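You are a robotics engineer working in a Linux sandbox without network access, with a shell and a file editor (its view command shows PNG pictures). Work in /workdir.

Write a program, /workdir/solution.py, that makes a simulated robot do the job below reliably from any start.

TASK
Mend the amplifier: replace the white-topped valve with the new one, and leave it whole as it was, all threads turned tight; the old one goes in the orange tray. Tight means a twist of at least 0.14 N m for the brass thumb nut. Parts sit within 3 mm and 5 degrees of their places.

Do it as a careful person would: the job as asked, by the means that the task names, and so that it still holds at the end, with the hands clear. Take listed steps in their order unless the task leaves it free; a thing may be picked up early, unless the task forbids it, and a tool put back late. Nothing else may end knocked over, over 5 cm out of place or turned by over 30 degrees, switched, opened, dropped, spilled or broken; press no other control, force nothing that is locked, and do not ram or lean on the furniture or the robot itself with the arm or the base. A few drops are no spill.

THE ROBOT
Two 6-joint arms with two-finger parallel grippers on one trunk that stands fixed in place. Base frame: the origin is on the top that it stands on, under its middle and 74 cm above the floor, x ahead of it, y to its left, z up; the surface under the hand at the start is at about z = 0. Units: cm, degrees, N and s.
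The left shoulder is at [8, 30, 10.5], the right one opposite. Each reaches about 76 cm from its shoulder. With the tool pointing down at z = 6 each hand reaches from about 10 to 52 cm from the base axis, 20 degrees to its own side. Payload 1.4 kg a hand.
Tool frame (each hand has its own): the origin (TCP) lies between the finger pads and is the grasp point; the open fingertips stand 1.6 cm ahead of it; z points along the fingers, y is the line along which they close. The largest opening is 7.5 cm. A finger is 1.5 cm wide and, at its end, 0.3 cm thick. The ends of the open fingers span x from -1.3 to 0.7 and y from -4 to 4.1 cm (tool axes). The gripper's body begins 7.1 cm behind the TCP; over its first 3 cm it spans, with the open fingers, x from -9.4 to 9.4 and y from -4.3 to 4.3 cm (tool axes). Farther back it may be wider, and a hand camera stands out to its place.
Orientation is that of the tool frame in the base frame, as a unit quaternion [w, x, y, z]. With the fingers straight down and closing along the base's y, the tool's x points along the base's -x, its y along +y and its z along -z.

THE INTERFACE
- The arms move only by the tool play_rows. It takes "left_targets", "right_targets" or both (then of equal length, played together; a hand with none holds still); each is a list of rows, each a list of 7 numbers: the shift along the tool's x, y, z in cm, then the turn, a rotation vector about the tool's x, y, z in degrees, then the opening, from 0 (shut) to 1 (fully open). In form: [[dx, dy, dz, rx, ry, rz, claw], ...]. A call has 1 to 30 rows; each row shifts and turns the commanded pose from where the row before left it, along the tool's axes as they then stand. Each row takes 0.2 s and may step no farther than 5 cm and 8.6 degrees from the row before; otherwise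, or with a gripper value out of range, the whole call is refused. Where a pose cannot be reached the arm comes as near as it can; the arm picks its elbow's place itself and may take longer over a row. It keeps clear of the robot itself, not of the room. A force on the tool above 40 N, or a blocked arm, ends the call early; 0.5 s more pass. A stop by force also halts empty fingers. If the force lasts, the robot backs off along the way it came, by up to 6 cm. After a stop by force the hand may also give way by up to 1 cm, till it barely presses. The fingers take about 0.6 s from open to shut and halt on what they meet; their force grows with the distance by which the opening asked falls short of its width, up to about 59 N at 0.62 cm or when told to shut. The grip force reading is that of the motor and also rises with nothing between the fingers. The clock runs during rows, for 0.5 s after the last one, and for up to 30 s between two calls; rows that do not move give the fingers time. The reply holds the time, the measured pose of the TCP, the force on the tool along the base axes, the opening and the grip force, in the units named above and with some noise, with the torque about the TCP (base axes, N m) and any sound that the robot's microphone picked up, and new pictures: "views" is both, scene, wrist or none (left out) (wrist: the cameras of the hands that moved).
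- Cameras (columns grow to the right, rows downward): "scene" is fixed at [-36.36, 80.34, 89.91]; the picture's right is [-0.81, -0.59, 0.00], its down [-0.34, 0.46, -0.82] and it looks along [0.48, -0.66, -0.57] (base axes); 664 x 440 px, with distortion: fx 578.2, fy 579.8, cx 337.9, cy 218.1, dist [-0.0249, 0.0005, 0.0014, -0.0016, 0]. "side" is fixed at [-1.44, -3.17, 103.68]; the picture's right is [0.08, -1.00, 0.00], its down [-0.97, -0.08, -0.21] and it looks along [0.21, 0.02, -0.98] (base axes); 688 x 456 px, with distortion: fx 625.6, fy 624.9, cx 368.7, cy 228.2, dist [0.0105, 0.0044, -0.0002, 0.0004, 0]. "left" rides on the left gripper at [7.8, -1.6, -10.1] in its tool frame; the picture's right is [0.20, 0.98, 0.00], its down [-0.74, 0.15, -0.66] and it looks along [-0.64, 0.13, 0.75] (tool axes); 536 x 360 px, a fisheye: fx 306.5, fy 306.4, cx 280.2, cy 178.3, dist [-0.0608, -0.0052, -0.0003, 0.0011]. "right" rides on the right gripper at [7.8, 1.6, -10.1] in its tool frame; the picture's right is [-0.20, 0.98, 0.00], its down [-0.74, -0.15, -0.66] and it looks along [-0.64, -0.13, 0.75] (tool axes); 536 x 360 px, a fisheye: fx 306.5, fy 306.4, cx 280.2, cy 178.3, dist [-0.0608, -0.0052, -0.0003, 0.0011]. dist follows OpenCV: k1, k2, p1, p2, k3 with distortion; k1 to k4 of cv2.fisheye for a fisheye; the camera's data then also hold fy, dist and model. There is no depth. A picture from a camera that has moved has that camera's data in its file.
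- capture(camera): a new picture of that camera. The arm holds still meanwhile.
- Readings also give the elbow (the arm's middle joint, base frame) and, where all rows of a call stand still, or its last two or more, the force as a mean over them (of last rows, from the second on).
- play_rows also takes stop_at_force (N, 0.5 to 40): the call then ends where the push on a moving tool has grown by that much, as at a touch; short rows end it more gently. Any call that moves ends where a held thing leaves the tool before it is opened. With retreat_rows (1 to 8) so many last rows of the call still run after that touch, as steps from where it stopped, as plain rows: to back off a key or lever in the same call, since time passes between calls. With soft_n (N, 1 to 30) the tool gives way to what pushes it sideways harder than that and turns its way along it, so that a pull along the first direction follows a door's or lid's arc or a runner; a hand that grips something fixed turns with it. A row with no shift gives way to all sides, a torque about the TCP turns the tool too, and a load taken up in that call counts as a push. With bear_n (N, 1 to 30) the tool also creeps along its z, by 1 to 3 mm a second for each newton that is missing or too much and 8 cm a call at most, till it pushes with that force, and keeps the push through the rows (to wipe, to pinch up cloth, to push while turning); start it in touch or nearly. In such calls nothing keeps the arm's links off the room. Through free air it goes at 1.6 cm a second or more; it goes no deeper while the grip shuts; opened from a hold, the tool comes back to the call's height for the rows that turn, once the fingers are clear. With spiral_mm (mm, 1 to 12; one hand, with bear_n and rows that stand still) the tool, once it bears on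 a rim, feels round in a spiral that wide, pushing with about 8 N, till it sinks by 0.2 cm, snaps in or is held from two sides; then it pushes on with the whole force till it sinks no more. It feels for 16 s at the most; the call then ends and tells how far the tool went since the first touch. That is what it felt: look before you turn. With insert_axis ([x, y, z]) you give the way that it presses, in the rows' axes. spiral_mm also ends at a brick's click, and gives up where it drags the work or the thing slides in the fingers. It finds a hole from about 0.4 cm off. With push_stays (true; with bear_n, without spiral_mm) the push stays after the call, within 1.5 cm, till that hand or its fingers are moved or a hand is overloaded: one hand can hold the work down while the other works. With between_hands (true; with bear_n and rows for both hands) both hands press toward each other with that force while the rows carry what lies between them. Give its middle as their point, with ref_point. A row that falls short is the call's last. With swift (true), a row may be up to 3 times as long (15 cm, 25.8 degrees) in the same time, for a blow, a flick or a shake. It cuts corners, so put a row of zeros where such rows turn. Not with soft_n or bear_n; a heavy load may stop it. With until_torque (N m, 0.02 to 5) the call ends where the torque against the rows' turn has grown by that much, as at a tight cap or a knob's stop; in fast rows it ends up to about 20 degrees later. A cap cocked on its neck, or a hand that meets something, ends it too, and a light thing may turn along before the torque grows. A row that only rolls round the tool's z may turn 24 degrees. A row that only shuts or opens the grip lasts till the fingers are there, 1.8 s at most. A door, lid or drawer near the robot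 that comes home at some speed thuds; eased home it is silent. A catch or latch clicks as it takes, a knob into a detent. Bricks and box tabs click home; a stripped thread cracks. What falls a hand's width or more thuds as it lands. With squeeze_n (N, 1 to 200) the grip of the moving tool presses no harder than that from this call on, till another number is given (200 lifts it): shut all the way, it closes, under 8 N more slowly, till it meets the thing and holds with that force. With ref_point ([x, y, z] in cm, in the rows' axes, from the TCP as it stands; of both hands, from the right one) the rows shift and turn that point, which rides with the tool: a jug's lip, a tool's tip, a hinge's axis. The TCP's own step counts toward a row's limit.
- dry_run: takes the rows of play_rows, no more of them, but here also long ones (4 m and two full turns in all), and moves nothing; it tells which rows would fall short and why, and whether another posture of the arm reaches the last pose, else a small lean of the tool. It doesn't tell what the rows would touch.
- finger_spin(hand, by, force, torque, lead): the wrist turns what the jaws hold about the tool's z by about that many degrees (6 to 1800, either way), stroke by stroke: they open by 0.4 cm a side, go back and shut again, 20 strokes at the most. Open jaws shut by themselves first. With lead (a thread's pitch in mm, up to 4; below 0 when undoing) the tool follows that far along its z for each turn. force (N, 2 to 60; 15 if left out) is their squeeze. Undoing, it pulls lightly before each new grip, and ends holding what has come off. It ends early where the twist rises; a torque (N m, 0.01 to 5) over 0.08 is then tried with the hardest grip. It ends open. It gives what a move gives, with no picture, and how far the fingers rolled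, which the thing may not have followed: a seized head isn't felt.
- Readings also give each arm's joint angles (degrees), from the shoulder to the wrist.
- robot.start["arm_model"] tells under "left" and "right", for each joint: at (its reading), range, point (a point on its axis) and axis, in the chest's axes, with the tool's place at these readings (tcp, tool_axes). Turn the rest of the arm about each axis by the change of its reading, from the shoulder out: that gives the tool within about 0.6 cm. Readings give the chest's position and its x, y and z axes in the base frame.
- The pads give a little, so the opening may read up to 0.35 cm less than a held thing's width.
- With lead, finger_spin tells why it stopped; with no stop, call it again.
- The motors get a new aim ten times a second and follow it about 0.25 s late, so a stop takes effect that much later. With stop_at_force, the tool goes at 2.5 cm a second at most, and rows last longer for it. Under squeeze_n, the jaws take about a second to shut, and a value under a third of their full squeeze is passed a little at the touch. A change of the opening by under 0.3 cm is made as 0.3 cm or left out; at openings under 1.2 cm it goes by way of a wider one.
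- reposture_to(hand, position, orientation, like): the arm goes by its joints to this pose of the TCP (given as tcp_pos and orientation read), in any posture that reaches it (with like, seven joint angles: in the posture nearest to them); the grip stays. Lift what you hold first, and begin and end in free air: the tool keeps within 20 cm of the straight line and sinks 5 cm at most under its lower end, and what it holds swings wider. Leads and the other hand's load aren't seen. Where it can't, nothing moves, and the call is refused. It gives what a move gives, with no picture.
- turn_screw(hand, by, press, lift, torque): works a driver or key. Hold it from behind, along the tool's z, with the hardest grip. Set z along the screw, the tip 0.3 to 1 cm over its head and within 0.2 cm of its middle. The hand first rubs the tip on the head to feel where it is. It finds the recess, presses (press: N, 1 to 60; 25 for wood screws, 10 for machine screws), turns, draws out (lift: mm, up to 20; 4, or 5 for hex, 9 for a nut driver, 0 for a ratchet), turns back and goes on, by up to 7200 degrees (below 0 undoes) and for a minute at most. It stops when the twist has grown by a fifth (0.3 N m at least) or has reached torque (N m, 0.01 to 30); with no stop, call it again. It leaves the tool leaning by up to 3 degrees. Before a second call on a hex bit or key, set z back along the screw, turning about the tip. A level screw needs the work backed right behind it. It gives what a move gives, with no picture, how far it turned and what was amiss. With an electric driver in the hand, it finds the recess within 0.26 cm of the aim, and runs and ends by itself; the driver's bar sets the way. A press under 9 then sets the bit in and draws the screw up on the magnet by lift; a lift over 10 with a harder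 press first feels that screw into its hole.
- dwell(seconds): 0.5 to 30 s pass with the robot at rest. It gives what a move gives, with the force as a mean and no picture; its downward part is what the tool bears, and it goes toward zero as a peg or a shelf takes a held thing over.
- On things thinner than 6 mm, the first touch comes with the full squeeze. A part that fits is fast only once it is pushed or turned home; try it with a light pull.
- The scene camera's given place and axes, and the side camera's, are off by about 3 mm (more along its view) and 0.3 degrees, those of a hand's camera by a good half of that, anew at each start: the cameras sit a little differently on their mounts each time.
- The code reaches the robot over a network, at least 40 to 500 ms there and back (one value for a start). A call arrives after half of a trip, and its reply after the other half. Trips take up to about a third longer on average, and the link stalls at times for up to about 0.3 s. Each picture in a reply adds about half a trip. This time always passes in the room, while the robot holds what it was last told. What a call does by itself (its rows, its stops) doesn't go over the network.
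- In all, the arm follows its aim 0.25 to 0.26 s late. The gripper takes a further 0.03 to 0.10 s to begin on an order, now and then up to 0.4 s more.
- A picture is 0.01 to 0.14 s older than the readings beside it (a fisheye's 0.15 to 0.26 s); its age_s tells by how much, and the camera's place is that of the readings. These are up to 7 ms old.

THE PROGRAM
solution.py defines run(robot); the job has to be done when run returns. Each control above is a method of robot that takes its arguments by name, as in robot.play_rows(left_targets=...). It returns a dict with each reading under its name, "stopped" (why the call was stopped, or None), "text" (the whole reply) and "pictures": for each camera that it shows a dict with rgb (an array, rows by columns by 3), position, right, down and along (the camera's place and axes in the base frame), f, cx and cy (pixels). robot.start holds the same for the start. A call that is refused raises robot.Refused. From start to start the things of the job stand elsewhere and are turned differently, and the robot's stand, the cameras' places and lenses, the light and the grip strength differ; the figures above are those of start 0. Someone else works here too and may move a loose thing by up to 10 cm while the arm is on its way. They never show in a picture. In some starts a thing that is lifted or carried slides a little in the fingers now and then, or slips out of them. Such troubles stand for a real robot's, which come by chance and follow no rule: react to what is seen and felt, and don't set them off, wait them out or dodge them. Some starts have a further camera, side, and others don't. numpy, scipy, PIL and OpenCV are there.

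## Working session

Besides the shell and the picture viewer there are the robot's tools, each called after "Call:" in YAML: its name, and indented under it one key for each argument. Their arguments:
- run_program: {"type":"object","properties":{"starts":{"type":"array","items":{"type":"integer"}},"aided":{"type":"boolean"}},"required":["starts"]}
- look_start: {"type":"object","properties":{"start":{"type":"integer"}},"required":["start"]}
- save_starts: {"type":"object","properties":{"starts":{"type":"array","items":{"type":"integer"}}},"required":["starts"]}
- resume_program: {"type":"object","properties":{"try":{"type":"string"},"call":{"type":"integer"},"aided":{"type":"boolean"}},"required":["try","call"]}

Start 0 reads:
time: 0.0
left_tcp_pos: [39.85, 29.42, 12.59]
left_orientation: [-0.002, -0.001, 1.0, -0.007]
left_force: [-0.3, 0.1, 0.0]
left_moment: [0.0, -0.04, -0.02]
left_gripper_width: 7.5
left_grasp_force: 0.2
left_joint angles: [0.5, 25.2, 0.0, 73.5, 81.6, 89.2, 0.6]
left_elbow: [19.31, 29.91, 34.39]
right_tcp_pos: [39.66, -29.46, 12.82]
right_orientation: [-0.012, 0.001, 1.0, 0.004]
right_force: [0.0, 0.4, -1.2]
right_moment: [0.01, 0.0, -0.04]
right_gripper_width: 7.5
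right_grasp_force: 0.0
right_joint angles: [0.6, 26.0, 0.0, 72.1, 83.4, 89.4, 0.6]
right_elbow: [19.61, -29.9, 34.2]
chest position: [0.0, 0.0, 10.5]
chest axes: [[1.0, 0.0, 0.0], [0.0, 1.0, 0.0], [0.0, 0.0, 1.0]]
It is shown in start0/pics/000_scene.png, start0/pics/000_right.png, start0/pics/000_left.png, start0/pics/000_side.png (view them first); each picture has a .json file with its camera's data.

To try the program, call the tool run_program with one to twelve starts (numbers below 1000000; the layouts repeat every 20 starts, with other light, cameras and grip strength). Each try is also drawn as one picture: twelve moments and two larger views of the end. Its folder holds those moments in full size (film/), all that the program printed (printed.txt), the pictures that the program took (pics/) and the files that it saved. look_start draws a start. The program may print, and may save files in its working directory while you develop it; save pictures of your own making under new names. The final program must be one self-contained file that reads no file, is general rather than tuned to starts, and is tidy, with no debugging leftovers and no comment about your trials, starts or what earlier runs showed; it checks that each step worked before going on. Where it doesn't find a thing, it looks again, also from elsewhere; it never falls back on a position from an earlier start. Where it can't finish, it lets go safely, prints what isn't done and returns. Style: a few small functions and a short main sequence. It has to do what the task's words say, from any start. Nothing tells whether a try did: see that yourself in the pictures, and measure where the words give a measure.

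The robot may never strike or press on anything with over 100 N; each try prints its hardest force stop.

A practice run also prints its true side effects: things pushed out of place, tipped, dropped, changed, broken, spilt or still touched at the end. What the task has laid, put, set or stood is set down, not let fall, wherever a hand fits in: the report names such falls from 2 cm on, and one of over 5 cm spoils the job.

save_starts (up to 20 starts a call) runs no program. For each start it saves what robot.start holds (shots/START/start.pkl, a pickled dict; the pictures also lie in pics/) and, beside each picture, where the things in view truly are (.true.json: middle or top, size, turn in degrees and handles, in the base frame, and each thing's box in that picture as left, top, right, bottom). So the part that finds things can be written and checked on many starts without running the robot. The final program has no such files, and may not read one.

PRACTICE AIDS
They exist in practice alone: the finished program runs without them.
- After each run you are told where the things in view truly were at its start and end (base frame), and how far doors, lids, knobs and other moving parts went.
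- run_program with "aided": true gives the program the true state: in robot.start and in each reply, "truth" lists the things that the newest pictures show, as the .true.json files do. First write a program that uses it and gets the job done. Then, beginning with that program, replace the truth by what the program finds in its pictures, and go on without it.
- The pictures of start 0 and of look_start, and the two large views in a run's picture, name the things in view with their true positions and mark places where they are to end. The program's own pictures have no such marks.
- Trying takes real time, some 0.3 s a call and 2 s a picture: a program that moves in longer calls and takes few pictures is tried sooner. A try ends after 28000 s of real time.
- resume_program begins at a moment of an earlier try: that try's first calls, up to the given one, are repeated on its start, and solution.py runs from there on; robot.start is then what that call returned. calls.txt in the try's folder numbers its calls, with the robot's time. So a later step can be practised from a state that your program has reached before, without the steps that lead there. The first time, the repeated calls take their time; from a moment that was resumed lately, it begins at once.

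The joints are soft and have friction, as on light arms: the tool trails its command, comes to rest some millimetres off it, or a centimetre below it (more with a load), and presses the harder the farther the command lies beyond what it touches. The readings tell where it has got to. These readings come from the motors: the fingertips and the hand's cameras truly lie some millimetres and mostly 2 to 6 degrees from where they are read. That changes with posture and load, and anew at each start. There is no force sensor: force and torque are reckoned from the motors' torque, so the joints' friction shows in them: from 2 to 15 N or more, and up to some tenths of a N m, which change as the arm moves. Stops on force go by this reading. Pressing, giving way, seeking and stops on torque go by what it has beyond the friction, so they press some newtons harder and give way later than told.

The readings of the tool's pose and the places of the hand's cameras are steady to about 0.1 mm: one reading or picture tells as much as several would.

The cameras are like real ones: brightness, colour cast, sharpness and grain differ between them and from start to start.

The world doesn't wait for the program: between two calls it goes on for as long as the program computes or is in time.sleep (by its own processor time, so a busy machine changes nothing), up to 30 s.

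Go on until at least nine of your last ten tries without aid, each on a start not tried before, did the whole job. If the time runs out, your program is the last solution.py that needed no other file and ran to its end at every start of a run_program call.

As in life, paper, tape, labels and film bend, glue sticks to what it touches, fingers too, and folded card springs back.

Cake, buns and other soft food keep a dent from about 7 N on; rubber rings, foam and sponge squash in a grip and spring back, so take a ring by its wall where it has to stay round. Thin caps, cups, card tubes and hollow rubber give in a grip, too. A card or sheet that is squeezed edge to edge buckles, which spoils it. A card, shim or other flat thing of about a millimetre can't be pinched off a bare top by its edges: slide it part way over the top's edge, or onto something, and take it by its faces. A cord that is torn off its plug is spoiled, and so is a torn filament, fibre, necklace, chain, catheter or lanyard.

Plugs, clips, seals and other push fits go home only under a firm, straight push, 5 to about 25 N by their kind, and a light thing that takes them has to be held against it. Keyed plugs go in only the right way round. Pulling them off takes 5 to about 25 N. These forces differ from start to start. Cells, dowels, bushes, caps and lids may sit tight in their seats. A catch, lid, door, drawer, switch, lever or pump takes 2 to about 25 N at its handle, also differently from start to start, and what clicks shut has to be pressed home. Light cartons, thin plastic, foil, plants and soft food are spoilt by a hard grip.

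```bash
cd /workdir; ls -laR . | head -60; cat start0/pics/*.json; nproc; python3 -c "import cv2,scipy,numpy;print(cv2.__version__,scipy.__version__,numpy.__version__)"
```

```text
.:
total 16
drwxr-xr-x  4 agent agent 4096 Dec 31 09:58 .
drwxr-xr-x 22 root  root  4096 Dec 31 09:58 ..
drwxr-xr-x  2 agent agent 4096 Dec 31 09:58 pics
drwxr-xr-x  3 agent agent 4096 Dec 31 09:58 start0

./pics:
total 8
drwxr-xr-x 2 agent agent 4096 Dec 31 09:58 .
drwxr-xr-x 4 agent agent 4096 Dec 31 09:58 ..

./start0:
total 12
drwxr-xr-x 3 agent agent 4096 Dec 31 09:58 .
drwxr-xr-x 4 agent agent 4096 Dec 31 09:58 ..
drwxr-xr-x 2 agent agent 4096 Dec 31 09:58 pics

./start0/pics:
total 1492
drwxr-xr-x 2 agent agent   4096 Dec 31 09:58 .
drwxr-xr-x 3 agent agent   4096 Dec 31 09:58 ..
-rw-r--r-- 1 agent agent    274 Jan  1  1970 000_left.json
-rw-r--r-- 1 agent agent 308238 Jan  1  1970 000_left.png
-rw-r--r-- 1 agent agent    274 Jan  1  1970 000_right.json
-rw-r--r-- 1 agent agent 233087 Jan  1  1970 000_right.png
-rw-r--r-- 1 agent agent    276 Jan  1  1970 000_scene.json
-rw-r--r-- 1 agent agent 468777 Jan  1  1970 000_scene.png
-rw-r--r-- 1 agent agent    272 Jan  1  1970 000_side.json
-rw-r--r-- 1 agent agent 484394 Jan  1  1970 000_side.png
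{"position": [32.11, 27.93, 22.77], "right": [-0.2064, 0.9784, -0.0119], "down": [0.7423, 0.1644, 0.6496], "along": [0.6375, 0.1252, -0.7602], "f": 306.5, "cx": 280.2, "cy": 178.3, "fy": 306.4, "dist": [-0.0608, -0.0052, -0.0003, 0.0011], "model": "fisheye", "age_s": 0.187}{"position": [32.18, -28.02, 23.12], "right": [0.2026, 0.9793, 0.004], "down": [0.7552, -0.1588, 0.6359], "along": [0.6234, -0.1258, -0.7717], "f": 306.5, "cx": 280.2, "cy": 178.3, "fy": 306.4, "dist": [-0.0608, -0.0052, -0.0003, 0.0011], "model": "fisheye", "age_s": 0.215}{"position": [-36.36, 80.34, 89.91], "right": [-0.8079, -0.5893, 0.0], "down": [-0.3366, 0.4615, -0.8208], "along": [0.4837, -0.6631, -0.5712], "f": 578.2, "cx": 337.9, "cy": 218.1, "fy": 579.8, "dist": [-0.0249, 0.0005, 0.0014, -0.0016, 0], "model": "radial", "age_s": 0.081}{"position": [-1.44, -3.17, 103.68], "right": [0.0811, -0.9967, 0.0], "down": [-0.974, -0.0792, -0.2124], "along": [0.2118, 0.0172, -0.9772], "f": 625.6, "cx": 368.7, "cy": 228.2, "fy": 624.9, "dist": [0.0105, 0.0044, -0.0002, 0.0004, 0], "model": "radial", "age_s": 0.08}2
4.12.0 1.16.1 2.3.5
```

View /workdir/start0/pics/000_scene.png

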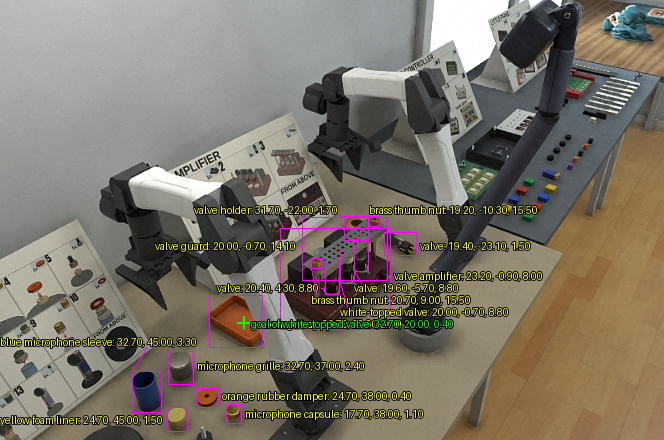

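View /workdir/start0/pics/000_side.png

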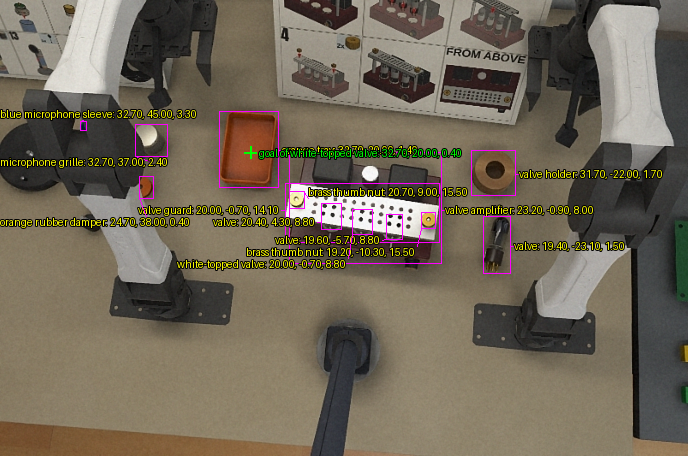

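View /workdir/start0/pics/000_left.png

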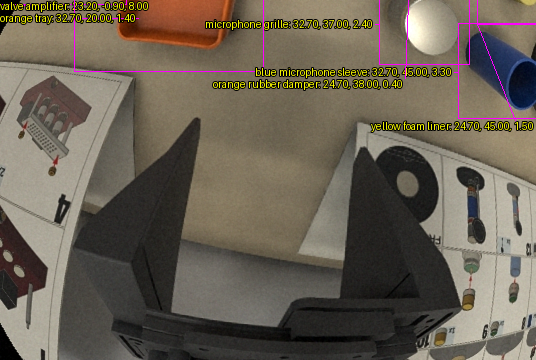

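View /workdir/start0/pics/000_right.png

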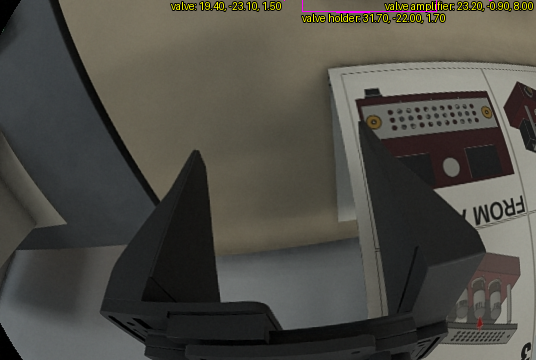

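Call:
save_starts:
  starts: [0,1,2,3,4,5,6,7,8,9,10,11,12,13,14,15,16,17,18,19]

```text
shots/0: start.pkl, pics/000_scene.true.json, pics/000_right.true.json, pics/000_left.true.json, pics/000_side.true.json
shots/1: start.pkl, pics/000_scene.true.json, pics/000_right.true.json, pics/000_left.true.json, pics/000_side.true.json
shots/2: start.pkl, pics/000_scene.true.json, pics/000_right.true.json, pics/000_left.true.json, pics/000_side.true.json
shots/3: start.pkl, pics/000_scene.true.json, pics/000_right.true.json, pics/000_left.true.json, pics/000_side.true.json
shots/4: start.pkl, pics/000_scene.true.json, pics/000_right.true.json, pics/000_left.true.json, pics/000_side.true.json
shots/5: start.pkl, pics/000_scene.true.json, pics/000_right.true.json, pics/000_left.true.json, pics/000_side.true.json
shots/6: start.pkl, pics/000_scene.true.json, pics/000_right.true.json, pics/000_left.true.json, pics/000_side.true.json
shots/7: start.pkl, pics/000_scene.true.json, pics/000_right.true.json, pics/000_left.true.json, pics/000_side.true.json
shots/8: start.pkl, pics/000_scene.true.json, pics/000_right.true.json, pics/000_left.true.json, pics/000_side.true.json
shots/9: start.pkl, pics/000_scene.true.json, pics/000_right.true.json, pics/000_left.true.json, pics/000_side.true.json
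shots/10: start.pkl, pics/000_scene.true.json, pics/000_right.true.json, pics/000_left.true.json, pics/000_side.true.json
shots/11: start.pkl, pics/000_scene.true.json, pics/000_right.true.json, pics/000_left.true.json, pics/000_side.true.json
shots/12: start.pkl, pics/000_scene.true.json, pics/000_right.true.json, pics/000_left.true.json, pics/000_side.true.json
shots/13: start.pkl, pics/000_scene.true.json, pics/000_right.true.json, pics/000_left.true.json, pics/000_side.true.json
shots/14: start.pkl, pics/000_scene.true.json, pics/000_right.true.json, pics/000_left.true.json, pics/000_side.true.json
shots/15: start.pkl, pics/000_scene.true.json, pics/000_right.true.json, pics/000_left.true.json, pics/000_side.true.json
shots/16: start.pkl, pics/000_scene.true.json, pics/000_right.true.json, pics/000_left.true.json, pics/000_side.true.json
shots/17: start.pkl, pics/000_scene.true.json, pics/000_right.true.json, pics/000_left.true.json, pics/000_side.true.json
shots/18: start.pkl, pics/000_scene.true.json, pics/000_right.true.json, pics/000_left.true.json, pics/000_side.true.json
shots/19: start.pkl, pics/000_scene.true.json, pics/000_right.true.json, pics/000_left.true.json, pics/000_side.true.json
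```

```bash
cd /workdir; ls -R shots/0 shots/1; cat shots/0/pics/000_scene.true.json; echo; cat shots/0/pics/000_side.true.json; python3 -c "
import pickle
s=pickle.load(open('shots/0/start.pkl','rb'))
for k,v in s.items():
    if k=='pictures':
        for c,p in v.items(): print(c,{a:(b if a!='rgb' else b.shape) for a,b in p.items()})
    else: print(k,repr(v))
"
```

```text
shots/0:
pics
start.pkl

shots/0/pics:
000_left.json
000_left.png
000_left.true.json
000_right.json
000_right.png
000_right.true.json
000_scene.json
000_scene.png
000_scene.true.json
000_side.json
000_side.png
000_side.true.json

shots/1:
pics
start.pkl

shots/1/pics:
000_left.json
000_left.png
000_left.true.json
000_right.json
000_right.png
000_right.true.json
000_scene.json
000_scene.png
000_scene.true.json
000_side.json
000_side.png
000_side.true.json
{"time_s": 0.0, "things": [{"name": "valve amplifier", "centre": [23.2, -0.9, 8.0], "size": [23.0, 14.0, 16.0], "yaw": -94.0, "tilt": 0, "foot_top_z": [0.0, 16.0], "box": [280, 228, 390, 329]}, {"name": "valve guard", "centre": [20.0, -0.7, 14.1], "size": [22.0, 5.2, 1.4], "yaw": -94.0, "tilt": 0, "foot_top_z": [13.4, 14.8], "box": [302, 217, 387, 280]}, {"name": "valve", "centre": [20.4, 4.3, 8.8], "size": [3.0, 3.0, 9.6], "yaw": -94.0, "tilt": 0, "foot_top_z": [4.0, 13.6], "box": [325, 259, 339, 294]}, {"name": "valve", "centre": [19.4, -23.1, 1.5], "size": [3.0, 3.0, 9.6], "yaw": -98.0, "tilt": 91, "foot_top_z": [-0.3, 3.3], "box": [384, 232, 416, 255]}, {"name": "valve", "centre": [19.6, -5.7, 8.8], "size": [3.0, 3.0, 9.6], "yaw": -94.0, "tilt": 0, "foot_top_z": [4.0, 13.6], "box": [354, 237, 368, 271]}, {"name": "brass thumb nut", "centre": [20.7, 9.0, 15.5], "size": [2.1, 2.1, 1.5], "yaw": -94.0, "tilt": 0, "foot_top_z": [14.8, 16.3], "box":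 [311, 258, 321, 268]}, {"name": "brass thumb nut", "centre": [19.2, -10.3, 15.5], "size": [2.1, 2.1, 1.5], "yaw": -94.0, "tilt": 0, "foot_top_z": [14.8, 16.3], "box": [369, 216, 379, 226]}, {"name": "white-topped valve", "centre": [20.0, -0.7, 8.8], "size": [3.0, 3.0, 9.6], "yaw": -94.0, "tilt": 0, "foot_top_z": [4.0, 13.6], "box": [340, 249, 354, 283]}, {"name": "orange tray", "top": [32.7, 20.0, 0.4], "size": [7.6, 11.6], "yaw": -90.0}, {"name": "microphone grille", "centre": [32.7, 37.0, 2.4], "size": [4.2, 4.2, 4.7], "yaw": -90.0, "tilt": 0, "foot_top_z": [0.0, 4.7], "box": [168, 351, 193, 384]}, {"name": "valve holder", "centre": [31.7, -22.0, 1.7], "size": [6.8, 6.8, 3.4], "yaw": 90.0, "tilt": 0, "foot_top_z": [0.0, 3.4], "box": [344, 216, 368, 240]}, {"name": "orange tray", "centre": [32.7, 20.0, 1.4], "size": [8.5, 12.5, 2.8], "yaw": -90.0, "tilt": 0, "foot_top_z": [0.0, 2.8], "box": [209, 295, 262, 347]}, {"name": "blue microphone sleeve", "centre": [32.7, 45.0, 3.3], "size": [4.2, 4.2, 6.6], "yaw": -90.0, "tilt": 0, "foot_top_z": [0.0, 6.6], "box": [132, 371, 161, 412]}, {"name": "orange rubber damper", "centre": [24.7, 38.0, 0.4], "size": [3.8, 3.8, 0.8], "yaw": -90.0, "tilt": 0, "foot_top_z": [0.0, 0.8], "box": [196, 388, 218, 407]}, {"name": "yellow foam liner", "centre": [24.7, 45.0, 1.5], "size": [3.2, 3.2, 2.9], "yaw": -90.0, "tilt": 0, "foot_top_z": [0.0, 2.9], "box": [167, 407, 187, 431]}, {"name": "microphone capsule", "centre": [17.7, 38.0, 1.1], "size": [2.5, 2.5, 2.2], "yaw": -90.0, "tilt": 0, "foot_top_z": [0.0, 2.2], "box": [226, 404, 241, 423]}]}
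{"time_s": 0.0, "things": [{"name": "valve amplifier", "centre": [23.2, -0.9, 8.0], "size": [23.0, 14.0, 16.0], "yaw": -94.0, "tilt": 0, "foot_top_z": [0.0, 16.0], "box": [289, 152, 441, 263]}, {"name": "valve guard", "centre": [20.0, -0.7, 14.1], "size": [22.0, 5.2, 1.4], "yaw": -94.0, "tilt": 0, "foot_top_z": [13.4, 14.8], "box": [285, 183, 439, 242]}, {"name": "valve", "centre": [20.4, 4.3, 8.8], "size": [3.0, 3.0, 9.6], "yaw": -94.0, "tilt": 0, "foot_top_z": [4.0, 13.6], "box": [321, 203, 341, 229]}, {"name": "valve", "centre": [19.4, -23.1, 1.5], "size": [3.0, 3.0, 9.6], "yaw": -98.0, "tilt": 91, "foot_top_z": [-0.3, 3.3], "box": [483, 216, 510, 273]}, {"name": "valve", "centre": [19.6, -5.7, 8.8], "size": [3.0, 3.0, 9.6], "yaw": -94.0, "tilt": 0, "foot_top_z": [4.0, 13.6], "box": [386, 214, 402, 239]}, {"name": "brass thumb nut", "centre": [20.7, 9.0, 15.5], "size": [2.1, 2.1, 1.5], "yaw": -94.0, "tilt": 0, "foot_top_z": [14.8, 16.3], "box": [289, 191, 304, 208]}, {"name": "brass thumb nut", "centre": [19.2, -10.3, 15.5], "size": [2.1, 2.1, 1.5], "yaw": -94.0, "tilt": 0, "foot_top_z": [14.8, 16.3], "box": [421, 212, 435, 228]}, {"name": "white-topped valve", "centre": [20.0, -0.7, 8.8], "size": [3.0, 3.0, 9.6], "yaw": -94.0, "tilt": 0, "foot_top_z": [4.0, 13.6], "box": [352, 209, 372, 234]}, {"name": "orange tray", "top": [32.7, 20.0, 0.4], "size": [7.6, 11.6], "yaw": -90.0}, {"name": "microphone grille", "centre": [32.7, 37.0, 2.4], "size": [4.2, 4.2, 4.7], "yaw": -90.0, "tilt": 0, "foot_top_z": [0.0, 4.7], "box": [135, 124, 167, 156]}, {"name": "valve holder", "centre": [31.7, -22.0, 1.7], "size": [6.8, 6.8, 3.4], "yaw": 90.0, "tilt": 0, "foot_top_z": [0.0, 3.4], "box": [471, 150, 515, 195]}, {"name": "orange tray", "centre": [32.7, 20.0, 1.4], "size": [8.5, 12.5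, 2.8], "yaw": -90.0, "tilt": 0, "foot_top_z": [0.0, 2.8], "box": [219, 111, 278, 187]}, {"name": "blue microphone sleeve", "centre": [32.7, 45.0, 3.3], "size": [4.2, 4.2, 6.6], "yaw": -90.0, "tilt": 0, "foot_top_z": [0.0, 6.6], "box": [80, 121, 86, 130]}, {"name": "orange rubber damper", "centre": [24.7, 38.0, 0.4], "size": [3.8, 3.8, 0.8], "yaw": -90.0, "tilt": 0, "foot_top_z": [0.0, 0.8], "box": [139, 176, 153, 198]}, {"name": "yellow foam liner", "centre": [24.7, 45.0, 1.5], "size": [3.2, 3.2, 2.9], "yaw": -90.0, "tilt": 0, "foot_top_z": [0.0, 2.9]}, {"name": "microphone capsule", "centre": [17.7, 38.0, 1.1], "size": [2.5, 2.5, 2.2], "yaw": -90.0, "tilt": 0, "foot_top_z": [0.0, 2.2]}]}stopped None
text 'time: 0.0\nleft_tcp_pos: [39.85, 29.42, 12.59]\nleft_orientation: [-0.002, -0.001, 1.0, -0.007]\nleft_force: [-0.3, 0.1, 0.0]\nleft_moment: [0.0, -0.04, -0.02]\nleft_gripper_width: 7.5\nleft_grasp_force: 0.2\nleft_joint angles: [0.5, 25.2, 0.0, 73.5, 81.6, 89.2, 0.6]\nleft_elbow: [19.31, 29.91, 34.39]\nright_tcp_pos: [39.66, -29.46, 12.82]\nright_orientation: [-0.012, 0.001, 1.0, 0.004]\nright_force: [0.0, 0.4, -1.2]\nright_moment: [0.01, 0.0, -0.04]\nright_gripper_width: 7.5\nright_grasp_force: 0.0\nright_joint angles: [0.6, 26.0, 0.0, 72.1, 83.4, 89.4, 0.6]\nright_elbow: [19.61, -29.9, 34.2]\nchest position: [0.0, 0.0, 10.5]\nchest axes: [[1.0, 0.0, 0.0], [0.0, 1.0, 0.0], [0.0, 0.0, 1.0]]'
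time 0.0
left_tcp_pos [39.85, 29.42, 12.59]
left_orientation [-0.002, -0.001, 1.0, -0.007]
left_force [-0.3, 0.1, 0.0]
left_moment [0.0, -0.04, -0.02]
left_gripper_width 7.5
left_grasp_force 0.2
left_joint angles [0.5, 25.2, 0.0, 73.5, 81.6, 89.2, 0.6]
left_elbow [19.31, 29.91, 34.39]
right_tcp_pos [39.66, -29.46, 12.82]
right_orientation [-0.012, 0.001, 1.0, 0.004]
right_force [0.0, 0.4, -1.2]
right_moment [0.01, 0.0, -0.04]
right_gripper_width 7.5
right_grasp_force 0.0
right_joint angles [0.6, 26.0, 0.0, 72.1, 83.4, 89.4, 0.6]
right_elbow [19.61, -29.9, 34.2]
chest position [0.0, 0.0, 10.5]
chest axes [[1.0, 0.0, 0.0], [0.0, 1.0, 0.0], [0.0, 0.0, 1.0]]
scene {'position': array([-36.36,  80.34,  89.91]), 'right': array([-0.8079, -0.5893,  0.    ]), 'down': array([-0.3366,  0.4615, -0.8208]), 'along': array([ 0.4837, -0.6631, -0.5712]), 'f': 578.2, 'cx': 337.9, 'cy': 218.1, 'fy': 579.8, 'dist': array([-0.0249,  0.0005,  0.0014, -0.0016,  0.    ]), 'model': 'radial', 'age_s': 0.081, 'rgb': (440, 664, 3)}
right {'position': array([ 32.18, -28.02,  23.12]), 'right': array([0.2026, 0.9793, 0.004 ]), 'down': array([ 0.7552, -0.1588,  0.6359]), 'along': array([ 0.6234, -0.1258, -0.7717]), 'f': 306.5, 'cx': 280.2, 'cy': 178.3, 'fy': 306.4, 'dist': array([-0.0608, -0.0052, -0.0003,  0.0011]), 'model': 'fisheye', 'age_s': 0.215, 'rgb': (360, 536, 3)}
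left {'position': array([32.11, 27.93, 22.77]), 'right': array([-0.2064,  0.9784, -0.0119]), 'down': array([0.7423, 0.1644, 0.6496]), 'along': array([ 0.6375,  0.1252, -0.7602]), 'f': 306.5, 'cx': 280.2, 'cy': 178.3, 'fy': 306.4, 'dist': array([-0.0608, -0.0052, -0.0003,  0.0011]), 'model': 'fisheye', 'age_s': 0.187, 'rgb': (360, 536, 3)}
side {'position': array([ -1.44,  -3.17, 103.68]), 'right': array([ 0.0811, -0.9967,  0.    ]), 'down': array([-0.974 , -0.0792, -0.2124]), 'along': array([ 0.2118,  0.0172, -0.9772]), 'f': 625.6, 'cx': 368.7, 'cy': 228.2, 'fy': 624.9, 'dist': array([ 0.0105,  0.0044, -0.0002,  0.0004,  0.    ]), 'model': 'radial', 'age_s': 0.08, 'rgb': (456, 688, 3)}
arm_model {'left': {'at': [0.52, 25.25, 0.01, 73.51, 81.58, 89.23, 0.62], 'range': [[-148.0, 173.0], [-88.0, 118.0], [0.0, 0.0], [2.0, 175.0], [-88.0, 88.0], [2.0, 178.0], [-118.0, 118.0]], 'point': [[6.0, 30.0, -4.09], [8.0, 29.98, 0.0], [8.0, 29.98, 0.0], [19.26, 29.88, 23.88], [44.39, 29.65, 26.08], [48.29, 29.62, 18.66], [44.32, 29.61, 15.15]], 'axis': [[0.0, 0.0, -1.0], [0.009, 1.0, 0.0], [0.0, 0.0, 0.0], [0.009, 1.0, 0.0], [0.009, 1.0, 0.0], [0.9999, -0.009, -0.0059], [0.006, 0.0134, 0.9999]], 'slides': [False, False, False, False, False, False, False], 'tcp': [39.84, 29.42, 2.08], 'tool_axes': [[-1.0, -0.0018, 0.006], [-0.0019, 0.9999, -0.0133], [-0.006, -0.0134, -0.9999]]}, 'right': {'at': [0.56, 25.96, 0.0, 72.11, 83.36, 89.45, 0.63], 'range': [[-148.0, 173.0], [-88.0, 118.0], [0.0, 0.0], [2.0, 175.0], [-88.0, 88.0], [2.0, 178.0], [-118.0, 118.0]], 'point': [[6.0, -30.0, -4.09], [8.0, -29.98, 0.0], [8.0, -29.98, 0.0], [19.56, -29.87, 23.74], [44.65, -29.62, 26.24], [48.42, -29.59, 18.75], [44.38, -29.59, 15.32]], 'axis': [[0.0, 0.0, 1.0], [-0.0097, 1.0, 0.0], [0.0, 0.0, 0.0], [-0.0097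, 1.0, 0.0], [-0.0097, 1.0, 0.0], [-0.9996, -0.0097, 0.025], [-0.0251, 0.0094, -0.9996]], 'slides': [False, False, False, False, False, False, False], 'tcp': [39.65, -29.46, 2.33], 'tool_axes': [[-0.9997, 0.0013, 0.0251], [0.0015, 1.0, 0.0094], [-0.0251, 0.0094, -0.9996]]}}
```

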